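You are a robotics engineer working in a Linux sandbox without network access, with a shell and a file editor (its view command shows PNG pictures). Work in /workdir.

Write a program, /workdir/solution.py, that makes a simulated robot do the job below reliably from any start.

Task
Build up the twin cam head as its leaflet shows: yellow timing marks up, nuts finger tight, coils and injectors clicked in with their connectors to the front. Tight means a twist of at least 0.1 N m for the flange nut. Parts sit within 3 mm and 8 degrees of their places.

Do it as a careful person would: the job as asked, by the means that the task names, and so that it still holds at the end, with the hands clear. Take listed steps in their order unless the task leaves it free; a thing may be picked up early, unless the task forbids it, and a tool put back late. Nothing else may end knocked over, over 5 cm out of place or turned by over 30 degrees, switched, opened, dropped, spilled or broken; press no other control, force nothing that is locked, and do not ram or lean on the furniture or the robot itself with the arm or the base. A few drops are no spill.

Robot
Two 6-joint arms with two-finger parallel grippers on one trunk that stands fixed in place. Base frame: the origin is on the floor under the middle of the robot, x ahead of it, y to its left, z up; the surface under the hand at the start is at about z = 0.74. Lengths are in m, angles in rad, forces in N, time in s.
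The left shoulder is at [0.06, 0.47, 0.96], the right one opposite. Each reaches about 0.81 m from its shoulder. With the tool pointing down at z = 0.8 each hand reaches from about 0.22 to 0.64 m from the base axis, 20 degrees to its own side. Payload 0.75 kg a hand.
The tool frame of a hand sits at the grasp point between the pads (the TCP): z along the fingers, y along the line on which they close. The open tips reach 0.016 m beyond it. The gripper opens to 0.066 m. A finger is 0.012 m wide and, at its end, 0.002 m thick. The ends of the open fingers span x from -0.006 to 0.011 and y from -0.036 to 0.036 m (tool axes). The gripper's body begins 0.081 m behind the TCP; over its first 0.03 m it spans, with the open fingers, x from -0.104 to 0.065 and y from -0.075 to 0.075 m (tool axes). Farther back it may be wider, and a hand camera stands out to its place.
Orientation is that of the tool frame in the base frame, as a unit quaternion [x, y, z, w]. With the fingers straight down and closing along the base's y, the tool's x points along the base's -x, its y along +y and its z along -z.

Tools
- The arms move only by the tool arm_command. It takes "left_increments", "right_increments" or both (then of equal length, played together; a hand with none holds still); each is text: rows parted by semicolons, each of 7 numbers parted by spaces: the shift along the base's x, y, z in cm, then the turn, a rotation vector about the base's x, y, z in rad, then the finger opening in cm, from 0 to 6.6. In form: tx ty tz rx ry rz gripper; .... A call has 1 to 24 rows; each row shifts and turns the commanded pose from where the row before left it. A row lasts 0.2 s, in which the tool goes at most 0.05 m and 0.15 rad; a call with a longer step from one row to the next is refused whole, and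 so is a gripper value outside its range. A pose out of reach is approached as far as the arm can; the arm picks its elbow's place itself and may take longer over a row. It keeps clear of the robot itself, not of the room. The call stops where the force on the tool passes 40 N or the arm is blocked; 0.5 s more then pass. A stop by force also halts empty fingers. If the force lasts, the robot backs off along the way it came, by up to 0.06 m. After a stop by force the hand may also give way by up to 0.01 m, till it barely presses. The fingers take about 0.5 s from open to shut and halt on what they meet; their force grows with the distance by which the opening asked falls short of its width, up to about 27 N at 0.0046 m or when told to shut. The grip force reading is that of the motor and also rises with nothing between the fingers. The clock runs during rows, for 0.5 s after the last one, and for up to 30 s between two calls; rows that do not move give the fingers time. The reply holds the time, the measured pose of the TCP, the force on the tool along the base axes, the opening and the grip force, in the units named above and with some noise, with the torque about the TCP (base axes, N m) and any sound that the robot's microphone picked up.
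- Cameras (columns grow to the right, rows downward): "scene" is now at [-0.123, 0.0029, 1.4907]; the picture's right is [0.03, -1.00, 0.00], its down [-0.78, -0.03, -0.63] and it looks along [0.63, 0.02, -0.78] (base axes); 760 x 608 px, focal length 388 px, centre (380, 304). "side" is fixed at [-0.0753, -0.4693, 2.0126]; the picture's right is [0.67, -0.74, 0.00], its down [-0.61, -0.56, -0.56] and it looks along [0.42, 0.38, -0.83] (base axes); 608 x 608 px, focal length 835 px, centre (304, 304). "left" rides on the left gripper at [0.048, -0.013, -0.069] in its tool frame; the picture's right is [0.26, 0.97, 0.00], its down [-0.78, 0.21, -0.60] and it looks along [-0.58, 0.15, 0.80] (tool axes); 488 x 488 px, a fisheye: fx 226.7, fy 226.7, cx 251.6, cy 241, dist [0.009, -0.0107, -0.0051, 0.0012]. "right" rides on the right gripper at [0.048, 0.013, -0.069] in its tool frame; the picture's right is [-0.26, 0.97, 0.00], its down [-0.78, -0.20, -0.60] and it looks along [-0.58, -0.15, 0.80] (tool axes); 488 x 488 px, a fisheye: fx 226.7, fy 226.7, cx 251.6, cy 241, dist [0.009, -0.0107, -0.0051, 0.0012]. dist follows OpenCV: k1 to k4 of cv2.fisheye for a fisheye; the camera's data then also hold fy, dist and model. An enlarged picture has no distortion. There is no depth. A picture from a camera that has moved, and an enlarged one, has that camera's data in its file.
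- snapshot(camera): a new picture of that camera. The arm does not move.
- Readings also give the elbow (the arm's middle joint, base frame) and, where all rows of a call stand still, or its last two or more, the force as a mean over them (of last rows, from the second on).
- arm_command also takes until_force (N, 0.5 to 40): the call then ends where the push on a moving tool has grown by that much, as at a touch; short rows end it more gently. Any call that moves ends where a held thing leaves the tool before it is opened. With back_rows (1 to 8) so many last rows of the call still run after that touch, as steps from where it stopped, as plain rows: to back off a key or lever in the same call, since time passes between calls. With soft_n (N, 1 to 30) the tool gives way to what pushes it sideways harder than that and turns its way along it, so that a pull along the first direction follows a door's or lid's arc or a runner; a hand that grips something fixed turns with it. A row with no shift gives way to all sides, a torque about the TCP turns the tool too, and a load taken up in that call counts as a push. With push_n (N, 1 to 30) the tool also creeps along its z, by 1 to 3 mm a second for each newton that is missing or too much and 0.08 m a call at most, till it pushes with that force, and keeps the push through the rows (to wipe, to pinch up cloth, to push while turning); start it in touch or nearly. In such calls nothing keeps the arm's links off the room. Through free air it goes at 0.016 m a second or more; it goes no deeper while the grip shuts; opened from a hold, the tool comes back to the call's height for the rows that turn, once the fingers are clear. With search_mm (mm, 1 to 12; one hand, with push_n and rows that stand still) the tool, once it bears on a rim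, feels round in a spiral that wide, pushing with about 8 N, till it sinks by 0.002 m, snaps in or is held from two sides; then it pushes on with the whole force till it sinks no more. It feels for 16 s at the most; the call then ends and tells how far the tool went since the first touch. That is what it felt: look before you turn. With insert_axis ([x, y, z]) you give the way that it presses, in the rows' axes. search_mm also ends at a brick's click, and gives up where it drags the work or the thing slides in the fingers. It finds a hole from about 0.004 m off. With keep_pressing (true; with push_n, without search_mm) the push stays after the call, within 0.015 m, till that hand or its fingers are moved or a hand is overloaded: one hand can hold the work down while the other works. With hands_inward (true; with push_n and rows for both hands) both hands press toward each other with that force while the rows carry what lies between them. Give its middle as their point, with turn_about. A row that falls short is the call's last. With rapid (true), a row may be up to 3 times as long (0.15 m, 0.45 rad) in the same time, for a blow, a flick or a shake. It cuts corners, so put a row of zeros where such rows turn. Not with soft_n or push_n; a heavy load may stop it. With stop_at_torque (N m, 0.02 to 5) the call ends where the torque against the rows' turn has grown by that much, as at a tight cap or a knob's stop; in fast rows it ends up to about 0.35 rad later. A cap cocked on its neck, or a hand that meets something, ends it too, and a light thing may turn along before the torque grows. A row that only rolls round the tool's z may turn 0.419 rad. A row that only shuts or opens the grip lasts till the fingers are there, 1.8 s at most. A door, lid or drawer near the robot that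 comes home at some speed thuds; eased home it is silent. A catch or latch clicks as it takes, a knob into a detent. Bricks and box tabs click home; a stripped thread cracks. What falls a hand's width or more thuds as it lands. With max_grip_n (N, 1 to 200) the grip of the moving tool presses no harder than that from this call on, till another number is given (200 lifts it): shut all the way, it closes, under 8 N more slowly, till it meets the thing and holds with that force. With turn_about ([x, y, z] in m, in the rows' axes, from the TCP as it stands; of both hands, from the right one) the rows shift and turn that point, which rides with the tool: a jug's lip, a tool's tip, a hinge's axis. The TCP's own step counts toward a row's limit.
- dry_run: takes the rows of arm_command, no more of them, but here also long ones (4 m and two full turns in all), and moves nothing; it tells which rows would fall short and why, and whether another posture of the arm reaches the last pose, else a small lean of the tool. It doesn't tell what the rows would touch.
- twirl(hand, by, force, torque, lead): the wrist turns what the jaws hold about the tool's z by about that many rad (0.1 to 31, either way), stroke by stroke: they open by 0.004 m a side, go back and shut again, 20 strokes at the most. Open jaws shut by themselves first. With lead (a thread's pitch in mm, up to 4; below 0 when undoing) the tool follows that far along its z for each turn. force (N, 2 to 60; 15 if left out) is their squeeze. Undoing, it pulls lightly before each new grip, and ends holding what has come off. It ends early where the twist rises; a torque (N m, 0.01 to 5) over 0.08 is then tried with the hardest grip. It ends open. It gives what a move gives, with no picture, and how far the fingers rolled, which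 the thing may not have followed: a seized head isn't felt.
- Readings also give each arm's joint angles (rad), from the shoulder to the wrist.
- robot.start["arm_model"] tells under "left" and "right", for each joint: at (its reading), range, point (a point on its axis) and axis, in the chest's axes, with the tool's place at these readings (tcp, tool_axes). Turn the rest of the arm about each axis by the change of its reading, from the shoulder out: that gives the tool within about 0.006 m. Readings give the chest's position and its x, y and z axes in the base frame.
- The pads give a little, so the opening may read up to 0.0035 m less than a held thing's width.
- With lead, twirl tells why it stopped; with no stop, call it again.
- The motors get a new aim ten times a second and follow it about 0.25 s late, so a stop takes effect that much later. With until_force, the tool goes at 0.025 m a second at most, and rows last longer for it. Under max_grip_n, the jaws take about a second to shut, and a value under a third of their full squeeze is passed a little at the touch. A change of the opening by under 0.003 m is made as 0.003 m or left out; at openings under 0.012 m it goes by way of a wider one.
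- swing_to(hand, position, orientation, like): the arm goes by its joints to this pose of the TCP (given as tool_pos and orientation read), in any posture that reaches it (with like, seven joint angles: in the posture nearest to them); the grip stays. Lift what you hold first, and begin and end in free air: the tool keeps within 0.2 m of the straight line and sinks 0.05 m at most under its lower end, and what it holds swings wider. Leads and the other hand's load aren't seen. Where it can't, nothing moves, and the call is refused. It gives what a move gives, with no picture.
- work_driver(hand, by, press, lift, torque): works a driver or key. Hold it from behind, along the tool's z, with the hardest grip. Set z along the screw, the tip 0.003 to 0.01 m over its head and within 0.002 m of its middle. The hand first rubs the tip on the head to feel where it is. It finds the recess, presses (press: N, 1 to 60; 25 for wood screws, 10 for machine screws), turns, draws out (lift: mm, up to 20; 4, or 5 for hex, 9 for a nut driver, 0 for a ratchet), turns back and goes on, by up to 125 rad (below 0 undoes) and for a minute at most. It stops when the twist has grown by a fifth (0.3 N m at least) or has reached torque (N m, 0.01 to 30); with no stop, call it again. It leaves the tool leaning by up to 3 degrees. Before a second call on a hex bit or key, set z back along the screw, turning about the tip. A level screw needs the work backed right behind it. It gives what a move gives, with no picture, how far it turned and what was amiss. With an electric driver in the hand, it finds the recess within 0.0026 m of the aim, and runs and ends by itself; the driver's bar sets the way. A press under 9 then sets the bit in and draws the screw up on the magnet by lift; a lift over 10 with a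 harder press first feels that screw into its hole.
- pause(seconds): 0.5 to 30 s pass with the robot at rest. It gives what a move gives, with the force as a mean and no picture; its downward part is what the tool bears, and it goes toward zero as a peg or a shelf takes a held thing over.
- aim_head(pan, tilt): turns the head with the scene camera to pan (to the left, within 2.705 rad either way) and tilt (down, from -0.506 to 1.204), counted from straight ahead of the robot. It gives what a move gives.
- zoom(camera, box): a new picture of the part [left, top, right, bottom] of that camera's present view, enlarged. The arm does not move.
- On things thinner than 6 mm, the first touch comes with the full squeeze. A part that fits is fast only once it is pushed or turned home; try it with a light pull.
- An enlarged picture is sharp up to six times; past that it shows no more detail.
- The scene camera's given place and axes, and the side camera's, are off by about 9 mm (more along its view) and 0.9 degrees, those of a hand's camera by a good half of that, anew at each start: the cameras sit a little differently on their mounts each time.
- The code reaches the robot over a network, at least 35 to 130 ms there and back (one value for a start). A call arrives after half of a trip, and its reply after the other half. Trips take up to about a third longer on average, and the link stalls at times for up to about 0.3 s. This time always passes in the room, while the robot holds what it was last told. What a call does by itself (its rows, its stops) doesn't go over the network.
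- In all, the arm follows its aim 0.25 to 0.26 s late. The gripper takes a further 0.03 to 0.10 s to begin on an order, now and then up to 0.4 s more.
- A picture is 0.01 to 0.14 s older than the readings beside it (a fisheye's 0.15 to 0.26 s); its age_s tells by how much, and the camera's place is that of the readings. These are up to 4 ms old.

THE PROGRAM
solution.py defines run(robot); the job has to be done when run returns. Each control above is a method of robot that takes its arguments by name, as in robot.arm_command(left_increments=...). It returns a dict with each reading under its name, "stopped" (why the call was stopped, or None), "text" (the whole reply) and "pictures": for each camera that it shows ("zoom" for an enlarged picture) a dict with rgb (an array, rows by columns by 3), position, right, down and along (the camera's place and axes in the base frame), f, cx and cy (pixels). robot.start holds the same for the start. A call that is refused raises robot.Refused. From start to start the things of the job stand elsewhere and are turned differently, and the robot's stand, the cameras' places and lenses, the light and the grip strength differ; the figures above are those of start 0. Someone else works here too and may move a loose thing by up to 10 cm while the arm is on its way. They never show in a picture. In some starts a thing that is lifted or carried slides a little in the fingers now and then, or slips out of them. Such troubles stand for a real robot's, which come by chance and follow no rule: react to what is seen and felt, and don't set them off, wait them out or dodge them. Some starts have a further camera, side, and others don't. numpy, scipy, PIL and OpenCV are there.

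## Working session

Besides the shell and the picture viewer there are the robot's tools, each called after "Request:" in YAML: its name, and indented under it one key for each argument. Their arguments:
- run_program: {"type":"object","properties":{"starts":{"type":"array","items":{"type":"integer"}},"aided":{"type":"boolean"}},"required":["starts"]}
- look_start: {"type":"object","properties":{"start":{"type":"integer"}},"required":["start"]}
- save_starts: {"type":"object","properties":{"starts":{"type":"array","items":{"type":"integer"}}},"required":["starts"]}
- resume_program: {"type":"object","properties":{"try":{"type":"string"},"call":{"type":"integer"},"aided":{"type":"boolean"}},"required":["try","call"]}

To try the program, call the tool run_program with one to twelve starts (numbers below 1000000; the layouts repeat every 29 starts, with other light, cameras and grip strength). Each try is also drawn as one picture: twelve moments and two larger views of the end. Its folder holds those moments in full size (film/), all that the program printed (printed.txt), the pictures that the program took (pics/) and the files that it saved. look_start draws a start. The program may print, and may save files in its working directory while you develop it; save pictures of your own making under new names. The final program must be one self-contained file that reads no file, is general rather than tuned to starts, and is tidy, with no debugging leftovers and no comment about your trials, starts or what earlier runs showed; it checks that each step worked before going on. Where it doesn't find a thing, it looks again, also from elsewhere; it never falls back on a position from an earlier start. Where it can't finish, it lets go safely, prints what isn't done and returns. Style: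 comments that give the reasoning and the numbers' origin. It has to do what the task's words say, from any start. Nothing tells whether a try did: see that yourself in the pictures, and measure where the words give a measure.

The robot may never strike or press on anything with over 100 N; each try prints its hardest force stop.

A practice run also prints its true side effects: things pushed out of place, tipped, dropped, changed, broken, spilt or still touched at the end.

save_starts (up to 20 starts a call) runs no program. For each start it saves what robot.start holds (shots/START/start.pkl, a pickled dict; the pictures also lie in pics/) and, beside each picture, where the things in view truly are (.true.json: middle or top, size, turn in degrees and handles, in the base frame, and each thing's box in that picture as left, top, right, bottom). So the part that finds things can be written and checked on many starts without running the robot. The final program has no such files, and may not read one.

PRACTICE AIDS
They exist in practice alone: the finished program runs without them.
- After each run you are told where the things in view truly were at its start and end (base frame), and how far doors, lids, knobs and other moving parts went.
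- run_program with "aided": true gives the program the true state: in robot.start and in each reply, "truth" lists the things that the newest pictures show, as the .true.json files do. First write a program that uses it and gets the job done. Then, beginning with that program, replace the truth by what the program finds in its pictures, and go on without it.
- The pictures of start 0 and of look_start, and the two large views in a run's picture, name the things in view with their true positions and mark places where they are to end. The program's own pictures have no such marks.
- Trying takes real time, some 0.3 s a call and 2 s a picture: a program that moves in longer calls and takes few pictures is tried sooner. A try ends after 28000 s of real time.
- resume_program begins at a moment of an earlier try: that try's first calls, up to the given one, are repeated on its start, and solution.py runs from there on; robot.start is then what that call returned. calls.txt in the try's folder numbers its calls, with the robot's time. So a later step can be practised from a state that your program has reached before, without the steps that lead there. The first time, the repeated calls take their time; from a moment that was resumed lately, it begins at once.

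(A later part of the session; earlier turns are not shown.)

```bash
cd /workdir && cat src/e_arm.py src/f_look.py
```

```text
class Calibration:
    """Where the hand truly is at given joint readings.  Nearly all of the error lies in the six
    joints' zeros, the arm's foot and the gripper's seat; these are learnt from the hand's pictures.

    The hand's frame lies midway between the middles of the fingertips, with the tool's axes."""

    DOUBTS = np.r_[np.array([2, 1.5, 2, 4, 3, 3]) * DEG, 13, 13, 5, np.array([0.4, 0.4, 1.2]) * DEG,
                   5, 5, 5, np.full(3, 1.2 * DEG)]
    REST = as_covariance([0.4] * 3 + [0.2 * DEG] * 3)      # what these 18 numbers leave unexplained
    TIPS = shift(5.5, 0, 15.5)

    def __init__(self, kinematics):
        self.kinematics = kinematics
        self.errors, self.covariance = np.zeros(18), np.diag(self.DOUBTS ** 2)
        self.sightings = []

    def parts(self):
        middle = pose((550, 0, 850))        # turning the foot about the work keeps its errors apart
        return middle @ from_six(self.errors[6:12]) @ inv(middle), self.TIPS @ from_six(self.errors[12:])

    def predict(self, q):
        """The hand's pose, and how it changes (in its own axes) with each of the errors."""
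        foot, seat = self.parts()
        tool, points, axes = self.kinematics.chain(q + self.errors[:6])
        T = foot @ tool @ seat
        points = apply(foot, np.vstack([points, [(550, 0, 850)] * 3]))
        axes = np.vstack([axes @ foot[:3, :3].T, np.eye(3)])
        R = T[:3, :3]
        turns = np.hstack([np.cross(axes, T[:3, 3] - points) @ R, axes @ R])
        return T, np.vstack([turns[:6], np.hstack([R, np.zeros((3, 3))]), turns[6:], np.eye(6)]).T

    def joints_for(self, hand, near):
        foot, seat = self.parts()
        q = self.kinematics.inverse(inv(foot) @ hand @ inv(seat), near + self.errors[:6])
        return None if q is None else q - self.errors[:6]

    def doubt(self, q):
        slopes = self.predict(q)[1]
        return slopes @ self.covariance @ slopes.T + self.REST

    def learn(self, q, hand, covariance):
        if len(self.sightings) >= 60:       # the most alike one goes, so that many postures keep their say
            del self.sightings[np.argmin([np.linalg.norm(s[0] - q) for s in self.sightings])]
        self.sightings.append((q, hand, np.linalg.inv(covariance + self.REST)))
        for k in range(4 if len(self.sightings) < 8 else 1):
            normal, pull = np.diag(self.DOUBTS ** -2.0), -self.errors / self.DOUBTS ** 2
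            for q, hand, weight in self.sightings:
                T, slopes = self.predict(q)
                miss = to_six(inv(T) @ hand)
                if k or len(self.sightings) >= 8:       # a picture that was misread loses its say
                    weight = weight / (1 + miss @ weight @ miss / 20)
                normal += slopes.T @ weight @ slopes
                pull += slopes.T @ weight @ miss
            self.covariance = np.linalg.inv(normal)
            self.errors = self.errors + self.covariance @ pull


class Trouble(Exception):
    """A step did not work out."""


class Drive:
    """The command of an arm's joints, and where it leaves them.

    Each joint is a spring with dry friction: it rests until its command has crossed a band whose
    middle is offset by the arm's weight.  The numbers come from a few hundred small test moves."""

    STIFFNESS = np.array([43, 265, 227, 37, 37, 10.4]) * 1000.0     # N mm per rad
    # The sag per mm of lever of the elbow, the wrist and the tool; the friction grows with it.
    SAG = np.array([[0, 13.7, 0, 0, 0, 0], [0, 24, 24.7, 0, 0, 0], [0, 12.3, 12.7, 0, 17, 0]]) * 1e-6
    BAND, GROWTH = np.array([4.6, 1.4, 4.7, 1.7, 1.4, 5]) / 1000, np.array([0, 0.565, 0.33, 0, 0.4, 0])
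    # Every shift lands a little off.  So does every turn, and that error stays till the next turn.
    SHIFT_SCATTER, TURN_SCATTER = 0.35, 0.003

    def __init__(self, kinematics, q):
        self.kinematics, self.load = kinematics, 0.0
        self.stray, self.scale = np.zeros(3), np.ones(6)
        self.covariance = np.diag(np.r_[np.zeros(9), 0.2, 0.05, 0.1, 0.2, 0.2, 0.1] ** 2)      # command, stray, scale
        self.lose(q)

    def slack(self, q):
        """The middle and the half width of each joint's band."""
        T, points, axes = self.kinematics.chain(q)
        levers = [np.sum(axes * np.cross(p - points, -Z), 1) for p in (points[2], points[4], T[:3, 3])]
        sag = -np.sum(self.SAG * levers, 0) - self.load * levers[2] / self.STIFFNESS
        return sag, (self.BAND + self.GROWTH * np.abs(sag)) * self.scale

    def strain(self, q):
        """The torque of the arm's weight and its load on the shoulder, in N m."""
        return -self.slack(q)[0][1] * self.STIFFNESS[1] / 1000

    def to_joints(self, q):
        return np.linalg.inv(self.kinematics.jacobian(q)[1])

    def lead(self, q):
        """How far each joint's command lies from the middle of its band."""
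        return self.command + self.to_joints(q)[:, 3:] @ self.stray - q - self.slack(q)[0]

    def forget(self, part, covariance):
        self.covariance[part], self.covariance[:, part] = 0, 0
        self.covariance[part, part] = covariance

    def lose(self, q):
        """The robot has changed the command by itself."""
        sag, band = self.slack(q)
        self.command = q + sag
        self.forget(slice(6), np.diag((2 * band + 0.005) ** 2))

    def carry(self, load, q):
        before = self.slack(q)[0]
        self.load = load
        self.covariance[:6, :6] += np.diag((0.3 * (self.slack(q)[0] - before)) ** 2)

    def sent(self, command, turned):
        self.covariance[:6, :6] += np.diag(0.0002 ** 2 + (0.003 * (command - self.command)) ** 2)
        self.command = command
        if turned:
            self.stray = np.zeros(3)
            self.forget(slice(6, 9), np.eye(3) * self.TURN_SCATTER ** 2)

    def learn(self, q, ways):
        """In free air every joint rests within its band, and one that has just crept along a known
        way (1 or -1) rests at its edge."""
        band, to_joints, lead = self.slack(q)[1], self.to_joints(q), self.lead(q)
        ways = np.where((ways == 0) & (np.abs(lead) > band), np.sign(lead), ways)
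        used = np.flatnonzero(ways)
        slopes = np.c_[np.eye(6), to_joints[:, 3:], -np.diag(ways * band / self.scale)][used]
        noise = self.SHIFT_SCATTER ** 2 * to_joints[used, :3] @ to_joints[used, :3].T + 0.001 ** 2 * np.eye(len(used))
        gain = self.covariance @ slopes.T @ np.linalg.inv(slopes @ self.covariance @ slopes.T + noise)
        change = gain @ (ways * band - lead)[used]
        self.covariance -= gain @ slopes @ self.covariance
        self.command, self.stray = self.command + change[:6], self.stray + change[6:9]
        self.scale = np.clip(self.scale + change[9:], 0.6, 1.5)


class Arm:
    """One arm with its gripper and camera."""

    def __init__(self, robot, side):
        self.robot, self.side, start = robot, side, robot.start
        chest = pose(np.array(start["chest position"]) * 1000, squared(np.array(start["chest axes"]).T))
        self.kinematics = Kinematics(start["arm_model"][side], chest)
        self.calibration = Calibration(self.kinematics)
        self.hand = Body("hand", np.eye(4))
        self.fingers = [Body("finger", np.eye(4), finger_shape(s), self.hand) for s in (-1, 1)]
        self.rest, self.rest_at = np.zeros(6), np.zeros(3)
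        self.heard = ""         # the sounds since this was last cleared
        self.read(start)
        self.drive = Drive(self.kinematics, self.q)
        seen = start["pictures"][side]
        self.camera = Body("camera", inv(self.hand.T) @ camera_pose(seen), parent=self.hand)
        self.opening = min(self.width, 66.0)
        self.held = None
        self.random = np.random.default_rng(0)

    # -- where it is

    def read(self, reply):
        side = self.side
        self.reply = reply
        self.heard += str(reply.get("heard") or "")
        self.width = reply[side + "_gripper_width"] * 1000
        self.force = np.array(reply[side + "_force"], float)
        for s, finger in zip((-1, 1), self.fingers):
            finger.T = shift(0, s * self.width / 2, 0)
        # The joint readings come in steps of 0.1 degree; the tool's position is ten times finer.
        q = np.array(reply[side + "_joint angles"])[JOINTS]
        tool = pose(np.array(reply[side + "_tool_pos"]) * 1000, Rotation.from_quat(reply[side + "_orientation"]).as_matrix())
        T, J = self.kinematics.jacobian(q)
        weighted = J.T * np.repeat([(0.0006 / 0.08) ** 2, 1], 3)
        self.q = q + np.linalg.solve(weighted @ J + np.eye(6), weighted @ difference(tool, T))
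        T = self.calibration.predict(self.q)[0]
        self.hand.T = T @ from_six(self.rest_near(T))

    def rest_near(self, T):
        """What the last picture showed beyond the calibration holds only near where it was taken."""
        return self.rest * np.exp(-(np.linalg.norm(T[:3, 3] - self.rest_at) / 120) ** 2)

    def seen(self, covariance):
        """A picture has just put the hand where it truly is."""
        if covariance is not None:
            self.calibration.learn(self.q, self.hand.T.copy(), covariance)
        self.rest = to_six(inv(self.calibration.predict(self.q)[0]) @ self.hand.T)
        self.rest_at = self.hand.T[:3, 3].copy()

    def joints_for(self, hand, near=None):
        return self.calibration.joints_for(hand @ inv(from_six(self.rest_near(hand))), self.q if near is None else near)

    # -- moving

    def play(self, steps, command, hold=2, opening=None, **options):
        """Send these steps of the commanded pose, which end at that command of the joints.  Given
        an opening, the fingers go there first."""
        rows = [np.r_[s[:3] / 10, s[3:]] for s in steps] + [np.zeros(6)] * hold
        if opening is not None:
            self.opening, rows = opening, [np.zeros(6)] + rows
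        short = False
        for first in range(0, len(rows), 24):
            text = ";".join(" ".join(f"{v:.5f}" for v in (*row, self.opening / 10)) for row in rows[first:first + 24])
            self.read(self.robot.arm_command(**{self.side + "_increments": text}, **options))
            if self.held and self.width < min(self.held.widths) - 4.5:
                self.lost()
            if self.reply["stopped"]:
                log('   STOPPED', self.reply["stopped"], self.force)
                self.drive.lose(self.q)
                return False
            short |= "out of reach" in self.reply["text"]
        self.drive.sent(command, np.abs(rows)[:, 3:].sum() > 0.01)
        if short:
            log('   SHORT')
            self.drive.lose(self.q)
        return True

    def lost(self):
        part, self.held = self.held, None
        part.attach(None)
        log('   LOST', part.name, six(to_six(part.T)), self.reply["stopped"], self.reply.get("heard"), 't', self.reply['t'])
        if not part.placed:         # it lies about where it came from, or else below
            near = np.linalg.norm((part.T - part.home)[:2, 3]) < 60
            part.T, part.fallen = part.home if near else part.on_bench(part.T, part.centre[:2]), True
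        self.drive.carry(0.0, self.q)
        self.drive.lose(self.q)
        raise Trouble(f"the {part.name} slipped out of the fingers")

    def steps_through(self, commands, longest=49):
        poses = [self.kinematics.forward(c) for c in commands]
        steps = []
        for before, after in zip(poses, poses[1:]):
            step = difference(after, before)
            n = int(max(np.linalg.norm(step[:3]) / longest, np.linalg.norm(step[3:]) / 0.148)) + 1
            steps += [step / n] * n
        return steps

    def spared(self, poses):
        """Under a camshaft the shoulder stalls when it has to rise against more than 10.4 N m.  Beyond
        9.8 N m it is kept from rising, and the elbow and wrist do the lifting by rolling the shaft."""
        def rolled(angle):
            return T @ self.held.T @ turn(angle * Y) @ inv(self.held.T)

        def shoulder(angle):
            found = self.joints_for(rolled(angle), q)
            return np.inf if found is None else found[1]

        q, roll, result = self.q, 0.0, []
        for k, T in enumerate(poses + poses[-1:] * 30):
            spare = 9.8 - self.drive.strain(q)
            if k >= len(poses) and (roll == 0 or spare < 0):
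                break
            highest = q[1] - (0.008 + 0.016 * spare) * (spare > 0)
            low, roll = max(0.0, roll - 0.06), roll + 0.3
            if shoulder(low) >= highest:
                roll = low
            while roll - low > 1e-5:
                middle = (low + roll) / 2
                low, roll = (low, middle) if shoulder(middle) >= highest else (middle, roll)
            result.append(rolled(roll))
            q = self.joints_for(result[-1], q)
            if q is None:
                break
        return result

    def follow(self, poses, free=True, push=np.zeros(6), longest=49, **options):
        """Take the hand through these poses, one a row, with a steady push (N and N mm) if asked.
        Each joint's slack is taken up as it sets off or turns back."""
        drive, path = self.drive, [self.q]
        commands, lead = [drive.command], drive.lead(self.q)
        poses = self.spared(poses) if drive.load > 3 else poses
        for T in poses:
            q = self.joints_for(T, path[-1])
            if q is None and T is not poses[-1]:        # as when it sets off from the very end of its reach
                continue
            if q is None or np.abs(q - path[-1]).max() > 0.9 or q[4] < min(0, self.q[4] - 0.1):     # the wrist must not fold over
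                raise Trouble(f"the {self.side} arm does not reach {T[:3, 3].round()}")
            sag, band = drive.slack(q)
            lead = np.clip(np.clip(lead, -band, band) + band * (q - path[-1]) / 0.001, -band, band)
            commands.append(q + sag + lead + self.kinematics.jacobian(q)[1].T @ push / drive.STIFFNESS)
            path.append(q)
        done = self.play(self.steps_through(commands, longest), commands[-1], **options)
        if free and not done:
            raise Trouble(f"the {self.side} arm was stopped on its way")
        if free:                # a fast joint overshoots its edge
            gentle = np.abs(np.diff(path, axis=0)).max() < 0.03
            drive.learn(self.q, np.sign(lead) * (gentle & (np.sign(lead) * (self.q - path[0]) > 0.003) & (np.abs(lead) >= band)))
        return done

    def go(self, *goals, pace=30.0, **options):
        """Straight from goal to goal at so many mm a row, easing in and out.  Under a load a jerk
        shows as a force, and the stop that follows would let the arm sag, so it goes slower then."""
        poses, before, pace = [], self.hand.T, min(pace, 13 if self.drive.load else pace)
        for goal in goals:
            way = difference(goal, before)
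            rows = max(np.linalg.norm(way[:3]) / pace, np.linalg.norm(way[3:]) / min(0.11, pace / 150))
            n = int(np.ceil(rows + 1.5)) if rows > 0.3 else 1
            pacing = np.minimum(np.minimum(np.arange(n, 0, -1) / 3, np.arange(1, n + 1) / 2), 1)
            poses += [moved(before, way * s) for s in np.cumsum(pacing) / pacing.sum()]
            before = goal
        return self.follow(poses, longest=49 if self.drive.load > 3 else min(49, 1.6 * pace), **options)

    def orbit(self, start, point, angle, drop=0.0, **options):
        """Swing the hand from that pose round the vertical through a point."""
        n = int(abs(angle) / 0.125) + 2
        pacing = np.minimum(np.minimum(np.arange(n, 0, -1), np.arange(1, n + 1)) / 2, 1)
        return self.follow([shift(z=-drop * s) @ about(point, angle * s) @ start for s in np.cumsum(pacing) / pacing.sum()], **options)

    def slide(self, points, by, upright=0.5, pace=6.0, free=True, **options):
        """Shift these points of the hand by rows that don't turn, as they land the most precisely.
        Each row is the one of many that is expected to miss least, given the scatter and the slack;
        a miss in height counts `upright` times as much as one across."""
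        drive, points = self.drive, np.reshape(points, (-1, 3))
        by = np.broadcast_to(by, points.shape)
        n = max(1, int(np.ceil(np.linalg.norm(by.mean(0)) / pace)))
        q, before, command, lead, steps = self.q, self.q, drive.command, drive.lead(self.q), []
        start = apply(self.calibration.predict(q)[0], points)
        band, to_joints = drive.slack(q)[1], drive.to_joints(q)
        errors = self.random.multivariate_normal(np.zeros(9), drive.covariance[:9, :9], 24, check_valid="ignore")
        scatter = errors[:, :6] + np.c_[self.random.normal(0, drive.SHIFT_SCATTER, (24, 3)), errors[:, 6:]] @ to_joints.T
        scatter = np.vstack([scatter, -scatter])[:, None]
        weights = np.tile((1, 1, upright), len(points)) / np.sqrt(len(points))
        for k in range(1, n + 1):
            T, slopes = self.calibration.predict(q)
            wanted = start + by * k / n - apply(T, points)
            effect = np.vstack([T[:3, :3] @ (slopes[:3, :6] + np.cross(slopes[3:, :6].T, p).T) for p in points])
            to_joints, step = drive.to_joints(command)[:, :3], wanted.mean(0)
            for spread in (8, 3, 1.2, 0.5):
                tries = np.vstack([step, step + self.random.normal(0, spread, (200, 3))])
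                total = lead + scatter + tries @ to_joints.T
                misses = ((total - np.clip(total, -band, band)) @ effect.T - wanted.ravel()) * weights
                step = tries[np.argmin(np.sum(misses ** 2, 2).mean(0) + 0.001 * np.sum((tries - wanted.mean(0)) ** 2, 1))]
            total = lead + to_joints @ step
            lead = np.clip(total, -band, band)
            q = q + total - lead
            command = self.kinematics.inverse(shift(*step) @ self.kinematics.forward(command), command)
            if command is None:
                raise Trouble(f"the {self.side} arm is at the end of its reach")
            steps.append(np.r_[step, 0, 0, 0])
        done = self.play(steps, command, **options)
        note(slide=(by.mean(0), (apply(self.calibration.predict(q)[0], points) - start).mean(0), (apply(self.calibration.predict(self.q)[0], points) - start).mean(0), free))
        if done and free:
            drive.learn(self.q, np.sign(self.q - before) * (np.abs(self.q - before) > 0.002))
        return done

    def sink(self, points, goals, within, above=0.0, back=Z, tries=10):
        """Bring these points of the hand down to a little above their goals and that near across.
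        The way is corrected while going down, since joints that keep their way are the most exact."""
        for _ in range(tries):
            misses = np.reshape(goals - apply(self.hand.T, points), (-1, 3))
            across = misses - np.outer(misses @ back, back)
            height, off = -np.max(misses @ back) - above, np.linalg.norm(across.mean(0))
            if off < within and -1.0 < height < 1.3:
                return True
            rise = -max(height * 0.6, min(height, 2.5)) if height > 0.5 else 0.5 - height + 2.5 * (off > within)
            if not self.slide(points, across + rise * back):
                break
        return False

    def press(self, point, down, round=0.0, over=None):
        """Push down at a point of the hand with so many N, and sideways in a circle with so many.  Given
        a pose, the hand is drawn back over it.  A plain shift would skid outwards, as the wrist gives way
        more than the shoulder; and of what the shoulder and elbow are asked, four fifths arrive."""
        q = self.q if over is None else self.joints_for(shift(z=self.hand.T[2, 3] - over[2, 3]) @ over)
        q = self.q if q is None else q
        drive, (T, J) = self.drive, self.kinematics.jacobian(q)
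        (sag, band), lever = drive.slack(q), apply(self.hand.T, point) - self.hand.T[:3, 3] + T[:3, :3] @ Calibration.TIPS[:3, 3]
        angles = np.arange(9) * np.pi / 4 if round else []
        commands = [drive.command]
        for force in [(0, 0, -down / 2), *[(round * np.cos(a), round * np.sin(a), -down) for a in angles], (0, 0, -down)]:
            spring = J.T @ np.r_[force, np.cross(lever, force)] / drive.STIFFNESS / (1, 0.8, 0.8, 1, 1, 1)
            commands.append(q + sag + spring + np.clip(5 * spring, -band, band))
        return self.play(self.steps_through(commands), commands[-1])

    def snap_in(self, point, forces):
        """Push down harder and harder till a snap is heard, then ease off."""
        start = self.hand.T
        for force in forces:
            if "snap" not in self.heard:
                self.press(point, force, over=start)
                log('   press', force, six(difference(self.hand.T, start)), self.force, self.heard)
        self.press(point, 1, over=start)

    def bear(self, load):
        """Stand still with the joints' springs carrying so many N at the fingers, and no more."""
        self.drive.carry(load, self.q)
        commands = [self.drive.command, self.q + self.drive.slack(self.q)[0]]
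        return self.play(self.steps_through(commands), commands[-1])

    def grip(self, opening, **options):
        return self.play([], self.drive.command, opening=opening, **options)

    # -- looking

    def snapshot(self):
        """The picture is a quarter of a second old, so the arm must have come to rest first."""
        self.read(self.robot.pause(seconds=0.5))
        return View(self.robot.snapshot(camera=self.side)["pictures"][self.side], self.camera)

    def zoom(self, view, middle, span):
        return zoom(self.robot, self.side, view, middle, span)


def camera_pose(picture):
    axes = np.array([picture["right"], picture["down"], picture["along"]]).T
    return pose(np.array(picture["position"]) * 1000, squared(axes))


def zoom(robot, name, view, middle, span):
    """An enlarged picture, so many pixels of the view wide, round that pixel."""
    half = np.array([1, view.size[1] / view.size[0]]) * span / 2
    middle = np.clip(middle, half, view.size - half)
    box = [float(v) for v in np.r_[middle - half, middle + half]]
    return View(robot.zoom(camera=name, box=box)["pictures"]["zoom"], view.camera)


def find_camera_mount(arm):
    """Find the hand's camera from how it sees its own fingers at three openings."""
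    shots = []
    for opening in (66, 40, 20):
        arm.grip(opening)
        picture = arm.robot.zoom(camera=arm.side, box=[130, 130, 370, 370])["pictures"]["zoom"]
        shots.append((View(picture, arm.camera), [Body("finger", f.T, f.shape, arm.hand) for f in arm.fingers]))
    # The given place of the camera lies some 5 mm too near the fingertips, and up to 10 mm off that.
    steps = [shift(*s) for s in itertools.product(np.arange(-12, 12.1, 1.5), np.arange(-12, 12.1, 1.5), range(-8, 19, 2))]
    motions = arm.hand.T @ np.array(steps) @ inv(arm.hand.T)
    best = steps[np.argmax(sum(sweep(view, fingers, motions, 4) for view, fingers in shots))]
    arm.camera.T = inv(best) @ arm.camera.T
    fit = Fit(dict(shots), None, {arm.camera: [3, 3, 3] + [0.5 * DEG] * 3}, doubts=(10, 8, 6, 4, 3, 2, 1.5, 1, 1))
    return fit


def sight(arm, marks, view):
    """Find the hand from its camera's view of things whose places are known."""
    believed, doubt = arm.hand.T, arm.calibration.doubt(arm.q)
    obstacles = arm.fingers + [arm.held] * bool(arm.held)
    if Fit([view], marks, {}, obstacles, (1,)).votes()[1] < 60:     # too little of them is in view
        return None
    spread = np.sqrt(np.trace(doubt[:3, :3]))
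    for widen in (1, 2, 4):
        arm.hand.T = believed
        if spread * widen > 1.8:
            cast_about([view], marks, arm.hand, doubt * widen ** 2, obstacles, tries=3000 + widen)
        fit = Fit([view], marks, {arm.hand: doubt * (3 * widen) ** 2}, obstacles, (5, 4, 3, 2, 1.5, 1, 1), {arm.hand: believed})
        if fit.quality() > 0.55:
            return fit
    arm.hand.T = believed
    return None


def likeliest(view, part, doubts, obstacles):
    """Fit a part to a hand's picture.  Where it shows poorly, other guesses get their chance: a wider
    search, other turns of a hexagon, other distances of a held part.  Returns the winning guess and its doubts."""
    guesses, spreads = [(part.T, doubts), (part.T, 9 * doubts)], np.sqrt(np.diag(doubts))
    if spreads[5] > 0.2:
        guesses[1:] = [(part.T @ turn(angle * DEG * Z), doubts) for angle in (-20, 20)]
    if part.parent and spreads[0] > 0.5:
        ray = unit(apply(part.T, part.middle) - view.camera.T[:3, 3])
        guesses += [(shift(*ray * far) @ part.T, doubts) for far in (-3, 3, -6, 6)]
    best = (-1.0,)
    for k, (T, spread) in enumerate(guesses):
        part.T = T
        cast_about([view], [part], part, spread, obstacles, blurs=(6, 4, 2), tries=1200)
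        quality = Fit([view], [part], {part: spread}, obstacles, (4, 3, 2, 1.5, 1), {part: T}).quality()
        log('   guess', k, '%.2f' % quality)
        best = max(best, (quality - 0.06 * (k > 0), part.T, T, spread), key=lambda b: b[0])
        if quality > 0.7:
            break
    part.T = best[1]
    return best[2:]
```

```bash
cd /workdir && cat src/g_plan.py src/g_survey.py src/g_tumble.py
```

```text
# ---------------------------------------------------------------- room for the hand

BENCH = 740.0
NEAREST, FARTHEST = 200.0, 740.0    # the hands reach the bench between these x


def box_points(xs, ys, zs, step=12):
    lines = [np.linspace(a, b, int(abs(b - a) / step) + 2) for a, b in (xs, ys, zs)]
    points = np.array(list(itertools.product(*lines)))
    return points[np.any((points == points.min(0)) | (points == points.max(0)), 1)]


def hand_points(arm, opening):
    """Points on the hand's skin: the fingers, their rail, the fisheye, the bracket opposite and the wrist."""
    points = []
    for side, back in itertools.product((-1, 1), (0, 4, 8, 13, 19, 26, 34, 43, 52, 65, 80)):
        front, rear = 5.2 + 0.193 * back, -5.2 - 0.339 * back
        for x, y in itertools.product(np.linspace(front, rear, 4), (0.094 * back, 0.8 + 0.488 * back)):
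            points.append((x, side * (opening / 2 + y), -back))
    lens = arm.camera.T[1, 3]
    return np.vstack([points, box_points((-45, 22), (-75, 75), (-130, -96)), box_points((-110, -45), (-30, 30), (-150, -96)),
                      box_points((30, 54), (lens - 14, lens + 14), (-96, -78)), box_points((22, 60), (lens - 20, lens + 20), (-125, -96)),
                      box_points((-36, 24), (-30, 30), (-240, -130))])


def skin(body):
    """Points on a body's edges, round faces and corners, in its parent's frame."""
    rows = body.shape.rows
    round_rows = rows[rows[:, 7] > 0]
    rings = [polygon(r[:3], r[7], 6, r[3:6]) for r in round_rows]
    return apply(body.T, np.vstack([rows[rows[:, 7] == 0, :3], *rings, *body.shape.corners]))


def gaps(points, bodies, most=30.0, bench=True):
    """The distance from each of these points to the bodies and the bench."""
    least = np.minimum(most, points[:, 2] - BENCH) if bench else np.full(len(points), float(most))
    for body in bodies:
        local = apply(inv(body.world), points)
        low, high = local.min(0), local.max(0)
        for normals, offsets, middle, radius in body.shape.solids:
            if np.linalg.norm(middle - np.clip(middle, low, high)) < radius + most:
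                least = np.minimum(least, (normals @ local.T - offsets[:, None]).max(0))
    return least


def clearance(points, bodies, most=30.0, bench=True):
    return gaps(points, bodies, most, bench).min()


def posture(arm, hand):
    """The joints for this pose of the hand, with the elbow up and the wrist bent down."""
    away = hand[:3, 3] - arm.kinematics.shoulder
    waist = np.arctan2(away[1], away[0]) * arm.kinematics.axes[0][2]
    roll = wrap(np.arctan2(away[1], away[0]) - np.arctan2(-hand[0, 1], hand[1, 1])) * arm.kinematics.axes[0][2]
    return arm.joints_for(hand, np.array([waist, 0.4, 1.4, 0, 0.9, roll]))


def ease(arm, hand):
    """How comfortably the arm reaches a pose: 1 well, 0 barely, less not at all.  A stretched elbow
    and a straight wrist both blow up the scatter of the commands, and the robot keeps the wrist
    (215 mm behind the fingertips) out of the 170 mm in front of its trunk."""
    q = posture(arm, hand)
    if q is None:
        return -1.0
    return min((q[2] - 0.35) / 0.45, (q[4] - 0.15) / 0.35, (2.3 - abs(q[3])) / 0.5, (2.85 - abs(q[5])) / 0.4,
               (arm.kinematics.high[1] - 0.05 - q[1]) / 0.1, (apply(hand, -215 * Z)[0] - 175) / 30, 1.0)


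def within_reach(arm, hand):
    """This pose, tipped about the fingertips as little as makes it easy to reach."""
    away = hand[:3, 3] - arm.kinematics.shoulder
    axis = unit(np.cross(away, Z))
    poses = [moved(hand, np.r_[0, 0, 0, axis * angle * DEG]) for angle in (0, 3, -3, 6, -6, 10, -10, 15, -15, 21, -21, 28, -28)]
    return next((T for T in poses if ease(arm, T) > 0.2), hand)


def poses_along(*stops):
    """Poses on the straight ways from stop to stop, 15 mm or 0.1 rad apart at most."""
    for a, b in zip(stops, stops[1:]):
        way = difference(b, a)
        for s in np.linspace(0, 1, int(np.linalg.norm(way[:3]) / 15 + np.linalg.norm(way[3:]) / 0.1) + 2):
            yield moved(a, way * s)


def travel(arm, goal, obstacles):
    """Up, across and down to the goal, no higher than clears the obstacles.  Where the wrist would
    come straight or run into its stop on the straight way across, the joints turn evenly instead."""
    def clear(*stops):
        return all(clearance(apply(T, points), obstacles) > 12 for T in poses_along(*stops))

    points = hand_points(arm, max(arm.width, arm.opening))
    if arm.held:
        points = np.vstack([points, skin(arm.held)])
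    start, obstacles = arm.hand.T, [b for b in obstacles if b is not arm.held]
    for height in np.arange(min(start[2, 3], goal[2, 3]), 1100, 15):
        stops = [within_reach(arm, shift(z=height - T[2, 3]) @ T) if T[2, 3] < height else T for T in (start, goal)]
        if clear(*stops):
            eases, ends = [ease(arm, T) for T in poses_along(*stops)], [posture(arm, T) for T in stops]
            if min(eases) < min(0.05, eases[0], eases[-1]) - 0.05 and all(q is not None for q in ends):
                between = np.linspace(*ends, int(np.ptp(ends, axis=0).max() / 0.6) + 3)[1:-1]
                stops[1:1] = [arm.calibration.predict(q)[0] for q in between]
            if len(stops) == 2 or clear(*stops):
                break
    arm.go(*[T for T in stops if T is not start and T is not goal], goal)


# ---------------------------------------------------------------- finding things on the bench

class Plan:
    """A view redrawn from straight above, on level planes at any height, as a field of edge directions."""

    def __init__(self, view, middle, reach, step):
        self.view, self.middle, self.step = view, np.array([*middle[:2], 0.0]), step
        self.size = cv2.getOptimalDFTSize(int(2 * reach / step))
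        line = (np.arange(self.size) - self.size // 2) * step
        self.points = self.middle + np.dstack([*np.meshgrid(line, line), np.zeros((self.size, self.size))])
        pixel = np.linalg.norm(self.middle + BENCH * Z - view.camera.world[:3, 3]) / view.f
        self.image = cv2.GaussianBlur(view.smooth, (0, 0), max(0.3, 0.35 * step / pixel))
        self.spectra = {}

    def spectrum(self, level):
        if level not in self.spectra:
            pixels = self.view.project(self.points + level * Z)
            field = edge_field(sample(self.image, pixels), 0.9)
            self.spectra[level] = fft2((field[..., 0] + 1j * field[..., 1]) * self.view.contains(pixels))
        return self.spectra[level]

    def scores(self, bodies):
        """How well the bodies, which stand at the plan's middle, show at each of its points.  An edge
        is drawn into the nearest of a few levels, so that perspective holds all over the plan."""
        eye, layer = self.view.camera.world[:3, 3], 6 * self.step
        edges = [Edges(self.view, body, bodies) for body in bodies]
        points, directions = (np.vstack(part) for part in zip(*[edge_points(e.body, self.view, e.rows) for e in edges]))
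        levels = BENCH + layer * np.round((points[:, 2:] - BENCH) / layer)
        flat, ahead = (eye + (p - eye) * (levels - eye[2]) / (p[:, 2:] - eye[2]) for p in (points, points + directions))
        across = (ahead - flat) @ (-1j, 1, 0)
        weights = np.concatenate([e.rows[:, 6] for e in edges]) * across ** 2 / np.maximum(np.abs(across), 1e-6)
        cells = np.round((flat - self.middle)[:, 1::-1] / self.step).astype(int) % self.size
        total = 0
        for level in np.unique(levels):
            stencil, chosen = np.zeros((self.size, self.size), np.complex64), levels[:, 0] == level
            np.add.at(stencil, tuple(cells[chosen].T), weights[chosen])
            total = total + self.spectrum(level) * np.conj(fft2(stencil))
        return ifft2(total).real / np.abs(weights).sum()

    def candidates(self, bodies, rests, count):
        """The likeliest poses of the first body, which the others ride on, with their scores.
        `rests` are the ways that it may stand, as poses on the bench under the origin."""
        scores = []
        for rest in rests:
            bodies[0].T = shift(*self.middle) @ rest
            scores.append(self.scores(bodies))
        best, which = np.max(scores, 0), np.argmax(scores, 0)
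        peaks = np.argwhere(best == cv2.dilate(best, np.ones((7, 7), np.uint8)))
        peaks = sorted(map(tuple, peaks), key=lambda cell: -best[cell])[:count]
        return [(best[cell], shift(*self.points[cell]) @ rests[which[cell]]) for cell in peaks]


def standing(step, period=360, rest=shift(z=BENCH)):
    """A pose on the bench, turned in steps of so many degrees; those that face the robot come first."""
    return [turn(angle * DEG * Z) @ rest for angle in sorted(np.arange(-period / 2, period / 2, step), key=abs)]


def level_doubts(T, across, round, up=0.01, tilt=0.0):
    """The doubts, in its own axes, of a thing at T that mainly slides and turns on the bench."""
    axes, tilt = block_diag(T[:3, :3], T[:3, :3]), max(tilt, 0.002 * up)
    return axes.T @ as_covariance([across, across, up, tilt, tilt, round]) @ axes


def locate(plans, bodies, rests, others, allowed, count=5, up=0.01):
    """Put the first body, which the others ride on, where the plans' views show them best, and tell how well.
    Places inside or behind other things are passed over."""
    first, views = bodies[0], [plan.view for plan in plans]
    tried, best = [], (0.0, first.T)
    for _, first.T in sorted((c for plan in plans for c in plan.candidates(bodies, rests, 16 * count)), key=lambda c: -c[0]):
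        points = skin(first)
        middle = points.mean(0)
        if (len(tried) < count and allowed(middle) and all(np.linalg.norm(middle - p) > 6 for p in tried)
                and not hidden(middle[None], views[0].camera.T[:3, 3], others)[0] and clearance(points, others, 0, bench=False) > -2.5):
            tried.append(middle)
            search = (7, 5, 3, 2, 1.5, 1, 1) if up > 5 else (4, 2.5, 1.5, 1, 1)
            quality = Fit(views, bodies, {first: level_doubts(first.T, max(3, up), 0.1, up)}, others, search).quality()
            best = max(best, (quality, first.T), key=lambda trial: trial[0])
    first.T = best[1]
    return best[0]


class Scene:
    """The head's camera.  Its given place is some mm and a degree off, till the kit has put that right."""

    DOUBTS = [9, 9, 12] + [0.9 * DEG] * 3

    def __init__(self, robot, pan, tilt, higher):
        self.robot = robot
        robot.aim_head(pan=pan, tilt=tilt)
        picture = robot.snapshot(camera="scene")["pictures"]["scene"]
        self.given = camera_pose(picture)
        self.camera = Body("scene camera", shift(z=higher) @ self.given)
        self.wide = View(picture, self.camera)

    def view(self, middle, reach):
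        """An enlarged picture that reaches so far to either side of that point."""
        middle = np.array(middle, float)
        ends = self.wide.project(middle + np.outer((-reach, reach), Y))
        return zoom(self.robot, "scene", self.wide, self.wide.project(middle), np.clip(np.ptp(ends[:, 0]), 110, 600))

    def tiles(self):
        """Three pictures of all the bench that the hands reach, with the points that they are centred on."""
        return [(self.view((520, y, BENCH + 30), 300), (520, y)) for y in (380, 0, -380)]

    def overview(self):
        """All that bench in one view, of two pictures side by side."""
        middle = self.wide.project(np.array((480, 70, BENCH))).round()
        left, right = (zoom(self.robot, "scene", self.wide, middle + (side, 0), 250) for side in (-125, 125))
        log('   seam', left.centre, right.centre, left.f, right.f, left.size)
        return View({"rgb": np.hstack([left.rgb, right.rgb]), "f": left.f, "cx": left.centre[0], "cy": left.centre[1]}, self.camera)

    def level(self, views, fixtures, bodies):
        """Correct the camera, and the fixtures with it, so that these stand flat on the bench."""
        for fixture in fixtures:
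            flat = pose((*fixture.T[:2, 3], BENCH), rot(yaw_of(fixture.T) * Z))
            if len(fixtures) == 1:
                self.camera.T = flat @ inv(fixture.T) @ self.camera.T
            fixture.T = flat
        free = {self.camera: self.DOUBTS} | dict.fromkeys(fixtures, [30, 30, 0, 0, 0, 0.1])
        return Fit(views, bodies, free, doubts=(7, 5, 3, 2, 1.5, 1, 1), ties={self.camera: self.given}).quality()


# ---------------------------------------------------------------- finding what has fallen or been moved

class Change:
    """How strongly edges have come or gone between two overviews.  Grain and soft shadows stay under 20."""

    def __init__(self, earlier, latest):
        fine, coarse = (cv2.GaussianBlur(latest.smooth - earlier.smooth, (0, 0), blur) for blur in (0.8, 3))
        self.view, self.strength = latest, cv2.GaussianBlur(np.linalg.norm(fine - coarse, axis=2), (0, 0), 2)

    def at(self, points):
        return sample(self.strength, self.view.project(points))[..., 0]

    def patches(self):
        """The middle pixel of each patch of change, and its half width in mm."""
        mask = cv2.morphologyEx((self.strength > 10).astype(np.uint8), cv2.MORPH_CLOSE, np.ones((5, 5)))
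        _, labels, boxes, _ = cv2.connectedComponentsWithStats(mask)
        for k, (left, top, width, height, area) in enumerate(boxes):
            if k and area > 90 and self.strength[labels == k].max() > 20:
                corners = np.array([(left, top), (left + width, top + height)])
                yield corners.mean(0), np.ptp(self.view.on_level(corners, BENCH + 30), axis=0).max() / 2


def draw_to(points, eye, heights):
    """The points drawn along their lines of sight to these heights."""
    return eye + (points - eye) * (np.expand_dims(heights, -1) - eye[2]) / (points[..., 2:] - eye[2])


def agreed_poses(views, part, middle, loose, others, count):
    """The poses of a part that all the views together speak for most.  Its middle lies within `loose` of the
    first view's line of sight through that point, up to its own size nearer."""
    step, eyes = np.clip(part.reach / 18, 1.2, 3), [view.camera.T[:3, 3] for view in views]
    plans = [Plan(view, middle, loose + part.reach + part.rise, step) for view in views]
    level = plans[0].points[np.linalg.norm((plans[0].points - middle)[..., :2], axis=2) < loose] + middle[2] * Z
    spots = np.vstack([draw_to(level, eyes[0], middle[2] + rise) for rise in np.arange(-9, part.rise + 4, 1.5 * step)])
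    gap = gaps(spots, others, 60)
    spots = spots[(gap > -2) & (gap < part.rise)]
    cells = [(draw_to(spots, eye, middle[2]) - middle)[:, :2] / step + plans[0].size // 2 for eye in eyes]
    found = []
    for attitude in part.attitudes() if len(spots) else []:
        part.T = shift(*middle) @ attitude @ shift(*-part.middle)
        score = sum(sample(plan.scores([part]).astype(np.float32), at)[:, 0] for plan, at in zip(plans, cells))
        score *= spots[:, 2] - middle[2] + apply(part.T, part.shape.corners)[:, 2].min() > BENCH - 4
        found.append((score.max(), spots[score.argmax()], attitude))
    chosen = []
    for _, spot, attitude in sorted(found, key=lambda option: -option[0]):
        ends = spot + np.outer((-1, 1), apply(attitude, part.reach * part.axis))
        if len(chosen) < count and all(np.abs(ends - other).max() > 5 + part.reach / 10 for other in chosen):
            chosen.append(ends)
            yield shift(*spot) @ attitude @ shift(*-part.middle)


Trial = namedtuple("Trial", "quality evidence T")


def recognise(views, part, middle, loose, others):
    """The best pose near this point for a part that may lie any way up.  Its rolls look much alike; the
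    evidence grows with the edges' length too, and so tells the side with more to see from the plain one."""
    def fitted(T, search):
        part.T = T
        if search:
            cast_about(views, [part], part, doubts, near, blurs=(6, 4), tries=800)
        fit = Fit(views, [part], {part: 2 * doubts} | dict.fromkeys(cameras, (1, 1, 1, 0, 0, 0)), near, (5, 3, 1.5, 1, 1))
        for camera, place in cameras.items():
            camera.T = place
        # The few edges of a mostly hidden thing are too easily found in anything else, and nothing hangs in the air.
        bare = sum(len(e.rows) for e in fit.edges) / max(sum(len(Edges(view, part, [part]).rows) for view in views), 1)
        possible = clearance(part.centre[None], near) > -3 and clearance(skin(part), near) < 5
        quality = fit.quality() * min(1, 0.5 + bare) * (1 if possible else 0.6)
        return Trial(quality, quality * fit.votes()[0] * 0.8 ** sum(not part.agrees(view) for view in views), part.T)

    cameras = {view.camera: view.camera.T for view in views}
    near = [b for b in others if np.linalg.norm(b.T[:3, 3] - middle) < 250 + loose + part.reach]
    doubts = np.r_[1.5, 1.5, 1.5, np.full(3, min(0.1, 2 / part.reach)) + 0.05 * part.axis]
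    trials = [fitted(T, True) for T in list(agreed_poses(views, part, middle, loose, near, 8))]
    log('   trials', ' '.join('%.2f' % t.quality for t in trials))
    best = Trial(0, 0, part.T)
    for trial in sorted(trials, key=lambda trial: -trial.quality)[:3]:
        if trial.quality > max(0.35, best.quality - 0.12):
            for T, search in [(trial.T @ S, False) for S in part.rolls[1:]] + [(None, True)]:
                trial = max(trial, fitted(trial.T if T is None else T, search), key=lambda trial: trial.evidence)
            best = max(best, trial, key=lambda trial: trial.quality * trial.evidence)
    return best
```

```bash
cd /workdir && cat src/h_parts.py
```

```text
# ---------------------------------------------------------------- the loose parts

def hold(point, tilt, azimuth=0.0):
    """The hand's pose with the lowest spot of its pads at that point."""
    return pose(point, aim(azimuth * DEG, tilt * DEG)) @ shift(x=-4 * np.clip(tilt / 25, -1, 1))


def spins(count):
    return [turn(2 * np.pi * k / count * Z) for k in range(count)]


def flip(z):
    """End for end, about that height."""
    return shift(z=2 * z) @ turn(np.pi * Y)


class Part(Body):
    """A loose thing, with the grasps (poses of the hand in its frame) to fetch it and to fit it."""

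    turns = spins(1)        # those that leave it looking the same
    axis = Z                # about which it may roll when it lies on its side
    weight = 0.0            # in N, where the joints feel it
    height = 0.0            # of the middle of its top over its origin
    pitch = 0.0             # by which its y rises when it lies on the bench
    stage_yaw = 0.0         # how it is put down for the left hand
    lying = (2, 2, 0.3, 0.003, 0.003, 0.05)        # doubts about its pose before it is picked up
    gripped = (1, 0.5, 1, 0.02, 0.04, 0.03)        # and in the fingers
    plain = 0.6             # the least share of its edges that shows when it is there
    fetch = []
    # For when it has fallen: the range of its axis' slopes, its rolls about that axis that look much alike, the
    # leans at which it may be let go (all angles in degrees) and the heights at which it is then gripped.
    slopes, rolls, leans, waists = (0, 90), spins(1), (0,), ()
    sides = 24              # from how many sides it can be gripped
    swerve = 360            # the range of turns on the bench in which it is then looked for
    narrow = 0              # the fingers' opening where there is little room
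    socket = None           # its place in the stand, if it can't stand on the bench
    placed = False          # whether it has been let go at its seat
    fallen = False          # whether it has dropped or toppled since it was last seen
    askew = False           # whether it rests otherwise than upright in its holder or on the bench
    ready = False           # whether it was last taken in a grasp that will do at its seat
    misses = 0              # how often a hand has come for it in vain

    def __init__(self, T=np.eye(4), parent=None):
        super().__init__(self.name, T, self.shape, parent)
        points = self.shape.rows[:, :3]
        self.middle = (points.min(0) + points.max(0)) / 2
        self.reach = np.linalg.norm(points - self.middle, axis=1).max()
        self.rise = min(self.reach, 55)     # how high its middle can lie over what it rests on
        self.home = self.world      # where it was last picked up
        self.origin = self.centre   # where its middle was at first
        self.before = None          # the last overview in which it lay there

    @property
    def centre(self):
        return apply(self.world, self.middle)

    @property
    def top(self):
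        return apply(self.world, self.height * Z)

    def on_bench(self, T, spot=(0, 0)):
        """Turned like T, with its middle over that spot and its lowest corner on the bench."""
        T = shift(*spot, 0) @ shift(*-apply(T, self.middle)) @ T
        return shift(z=BENCH - apply(T, self.shape.corners)[:, 2].min()) @ T

    def attitudes(self):
        """The turns in which it may have come to rest, so close that its ends are off by about 3 mm at most."""
        step = 90 / np.ceil(max(6, self.reach / 3.6))
        level = pose(matrix=np.array([self.axis, *plane_axes(self.axis)]))
        heading = np.arctan2(*(self.T[:3, :3] @ self.axis)[1::-1])
        for slope in step * np.arange(np.floor(self.slopes[0] / step), self.slopes[1] / step + 0.5) * DEG:
            for yaw in np.linspace(-0.5, 0.5, max(5, int(self.swerve * np.cos(slope) / step)), endpoint=False):
                yield turn((heading + yaw * self.swerve * DEG) * Z) @ turn(-slope * Y) @ level

    def settle(self, others):
        """A pose that is nearly upright on the bare bench is made exactly so."""
        flat = self.on_bench(turn(azimuth_of(self.T) * Z) @ turn(self.pitch * X), self.centre[:2])
        corners = apply(flat, self.shape.corners)
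        self.askew = np.abs(corners - apply(self.T, self.shape.corners)).max() > 3 or clearance(corners, others, bench=False) < 0
        self.T = self.T if self.askew else flat

    def doubts(self):
        """How far it may lie from its believed pose."""
        return np.r_[1.2, 1.2, 1.2, np.full(3, min(0.06, 1.2 / self.reach)) + 0.04 * self.axis] if self.askew else self.lying

    def agrees(self, view):
        """Whether its colours in this view fit its pose."""
        return True

    def keel(self, grasp):
        """The frame, in its own, whose y is the axis about which this grasp can right it."""
        return turn((azimuth_of(grasp) if abs(grasp[2, 1]) < 0.7 else np.arctan2(grasp[1, 2], grasp[0, 2])) * Z)

    def righting_grasps(self):
        """Across its waists at any tilt and from any side; a short part also between its ends."""
        grasps = [pose(waist * Z, aim(0, tilt * DEG)) @ shift(z=deep)
                  for waist in self.waists for tilt in range(-176, 180, 8) for deep in (self.widths[0] / 8, 1)]
        if self.socket is None:
            grasps += [pose(self.middle, rot(way * 90 * DEG * X)) @ shift(z=deep) for way in (-1, 1) for deep in (4, 0)]
        return [S @ grasp for grasp in grasps for S in spins(self.sides)]


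class Tappet(Part):
    name, shape, turns, widths, opening = "tappet", tappet_shape(), spins(24), (27.9, TAPPET_HEIGHT), 38
    height = TAPPET_HEIGHT
    lying, gripped, plain = (1.5, 1.5, 0.3, 0.005, 0.005, 0.001), (1, 1, 1, 0.04, 0.04, 0.001), 0.55
    rolls, leans, waists, narrow = [np.eye(4), flip(12)], (0, 10, 20, 90), (12,), 34
    fetch = [hold((0, 0, 12), tilt) for tilt in (0, 10, 20, 30)]
    fit = [hold((0, 0, 15), tilt) for tilt in range(10, 46, 5)]


def shaft_grasp(tilt, lean, way):
    """Across the coloured band, the fingers tipped round the shaft and leaning that way along it."""
    along = unit((np.tan(tilt * DEG), way * np.tan(lean * DEG), -1))
    closing = way * unit(np.cross(Y, along))
    return pose((0, 2, 0), np.c_[np.cross(closing, along), closing, along]) @ shift(z=7)


class Camshaft(Part):
    name, shape, widths, opening, weight = "camshaft", camshaft_shape(), (21,), 34, 6.0
    height, axis = 10.5, Y
    pitch = 4 * DEG         # it lies on its sprocket and its last cam
    rolls, leans, swerve = [turn(angle * DEG * Y) for angle in range(0, 360, 20)], range(0, 121, 10), 100
    slopes, narrow = (-22, 26), 30
    lying, gripped, plain = (2, 2, 1, 0.01, 0.08, 0.02), (1, 1, 1, 0.04, 0.04, 0.02), 0.55
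    fetch = [shaft_grasp(tilt, lean, 1) for tilt in (46, 41, 36) for lean in (0, 5, 10)]
    fit = [shaft_grasp(tilt, lean, -1) for tilt in (40, 36, 32, 28) for lean in (0, 5, 10)]

    def agrees(self, view):
        """Whether the timing mark is at its place.  It is the sprocket's one bright tooth, 12 degrees wide;
        the others only glint.  Glare may bleach it, so its hue is no help."""
        angles = np.arange(-180, 180, 2) * DEG
        radials = np.c_[np.sin(angles), 0 * angles, np.cos(angles)]
        rim = apply(self.world, 122 * Y + 29 * radials)
        pixels = view.project(rim)
        facing = np.sum(unit(view.camera.world[:3, 3] - rim) * (radials @ self.world[:3, :3].T), 1) * view.contains(pixels)
        bright = minimum_filter1d(view.colours(pixels)[:, :2].mean(1) * (facing > 0.35), 4, mode="wrap")
        if bright.max() > 100:
            return bright[np.abs(angles) < 14 * DEG].max() > 0.9 * bright.max()
        return facing[angles == 0][0] < 0.55

    def keel(self, grasp):
        return np.eye(4)

    def righting_grasps(self):
        return [turn(tilt * DEG * Y) @ shaft_grasp(0, lean, way) for tilt in range(0, 360, 6) for lean in (0, 15) for way in (-1, 1)]


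class Bridge(Part):
    name, shape, turns, widths, opening, weight = "bridge", bridge_shape(), spins(2), (18,), 32, 1.0
    height, stage_yaw, axis = BRIDGE_HEIGHT, -30 * DEG, X
    lying, gripped, plain = (2.5, 2.5, 0.5, 0.003, 0.003, 0.03), (1, 0.5, 1, 0.02, 0.04, 0.015), 0.7
    fetch = [hold((x, 0, 6), tilt) for x in (0, 20, -20) for tilt in (0, 10, 20, 30)]
    fit = [hold((x, 0, 8), tilt) for x in (0, -10, -20) for tilt in range(10, 47, 6)]
    rolls = [shift(z=9) @ turn(k * 90 * DEG * X) @ shift(z=-9) for k in range(4)]
    # Its section is square, so from 35 degrees it drops back; the lower finger then has little room.
    slopes, leans, narrow = (0, 40), (0, 35, 90, 125, 180), 24

    def keel(self, grasp):
        return turn(90 * DEG * Z)

    def righting_grasps(self):
        return [roll @ S @ hold((x, 0, 7), tilt) for roll in self.rolls for S in self.turns
                for x in (0, 24, -24, 68, -68) for tilt in (0, 15, 30)]


def nut_grasp(tilt):
    return hold((tilt / 28, 0, 4.5), tilt)


class Nut(Part):
    name, shape, turns, widths, opening = "nut", nut_shape(), spins(6), (NUT_FLATS, 15), 26
    height, stage_yaw = NUT_HEIGHT, -30 * DEG
    # The camera sees a held nut edge on, which tells less of its distance and tilt than is known from the grasp.
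    lying, gripped, plain = (2, 2, 0.3, 0.003, 0.003, 0.1), (0.3, 0.4, 1, 0.008, 0.005, 0.02), 0.55
    slopes, rolls, leans, waists, sides, narrow = (-90, 90), spins(18)[:3], (0, 10, 20, 30, 100), (7,), 12, 23
    fetch = [hold((0, 0, 5.5), tilt) for tilt in (0, 10, 20, 30)]


class Injector(Part):
    name, shape, widths, opening = "injector", injector_shape(), (17.4,), 28
    lying, gripped = (1.5, 1.5, 1, 0.02, 0.02, 0.05), (1, 0.5, 1, 0.03, 0.03, 0.03)
    length, depth = INJECTOR_LENGTH, 16.0       # how deep its tip goes in
    rolls = [S @ F for S in spins(10) for F in (np.eye(4), flip(-29))]
    slopes, leans, waists, narrow = (-40, 90), (0, 90), (-40, -32, -18), 24
    # With steeper fingers the camera would miss its tip.
    fit = [hold((0, 0, -25), tilt, azimuth) for azimuth in (0, -12, 12) for tilt in range(25, 46, 5)]


class Coil(Part):
    name, shape, widths, opening = "coil", coil_shape(), (21, 29.5), 43
    lying, gripped = Injector.lying, Injector.gripped
    length, depth = COIL_LENGTH, 59.5
    slopes, rolls, leans, waists, narrow = (-35, 90), spins(12), (0, 88), (-58, -32, -11), 35
    fit = [hold((0, 0, -14), tilt) for tilt in range(25, 51, 5)]
```

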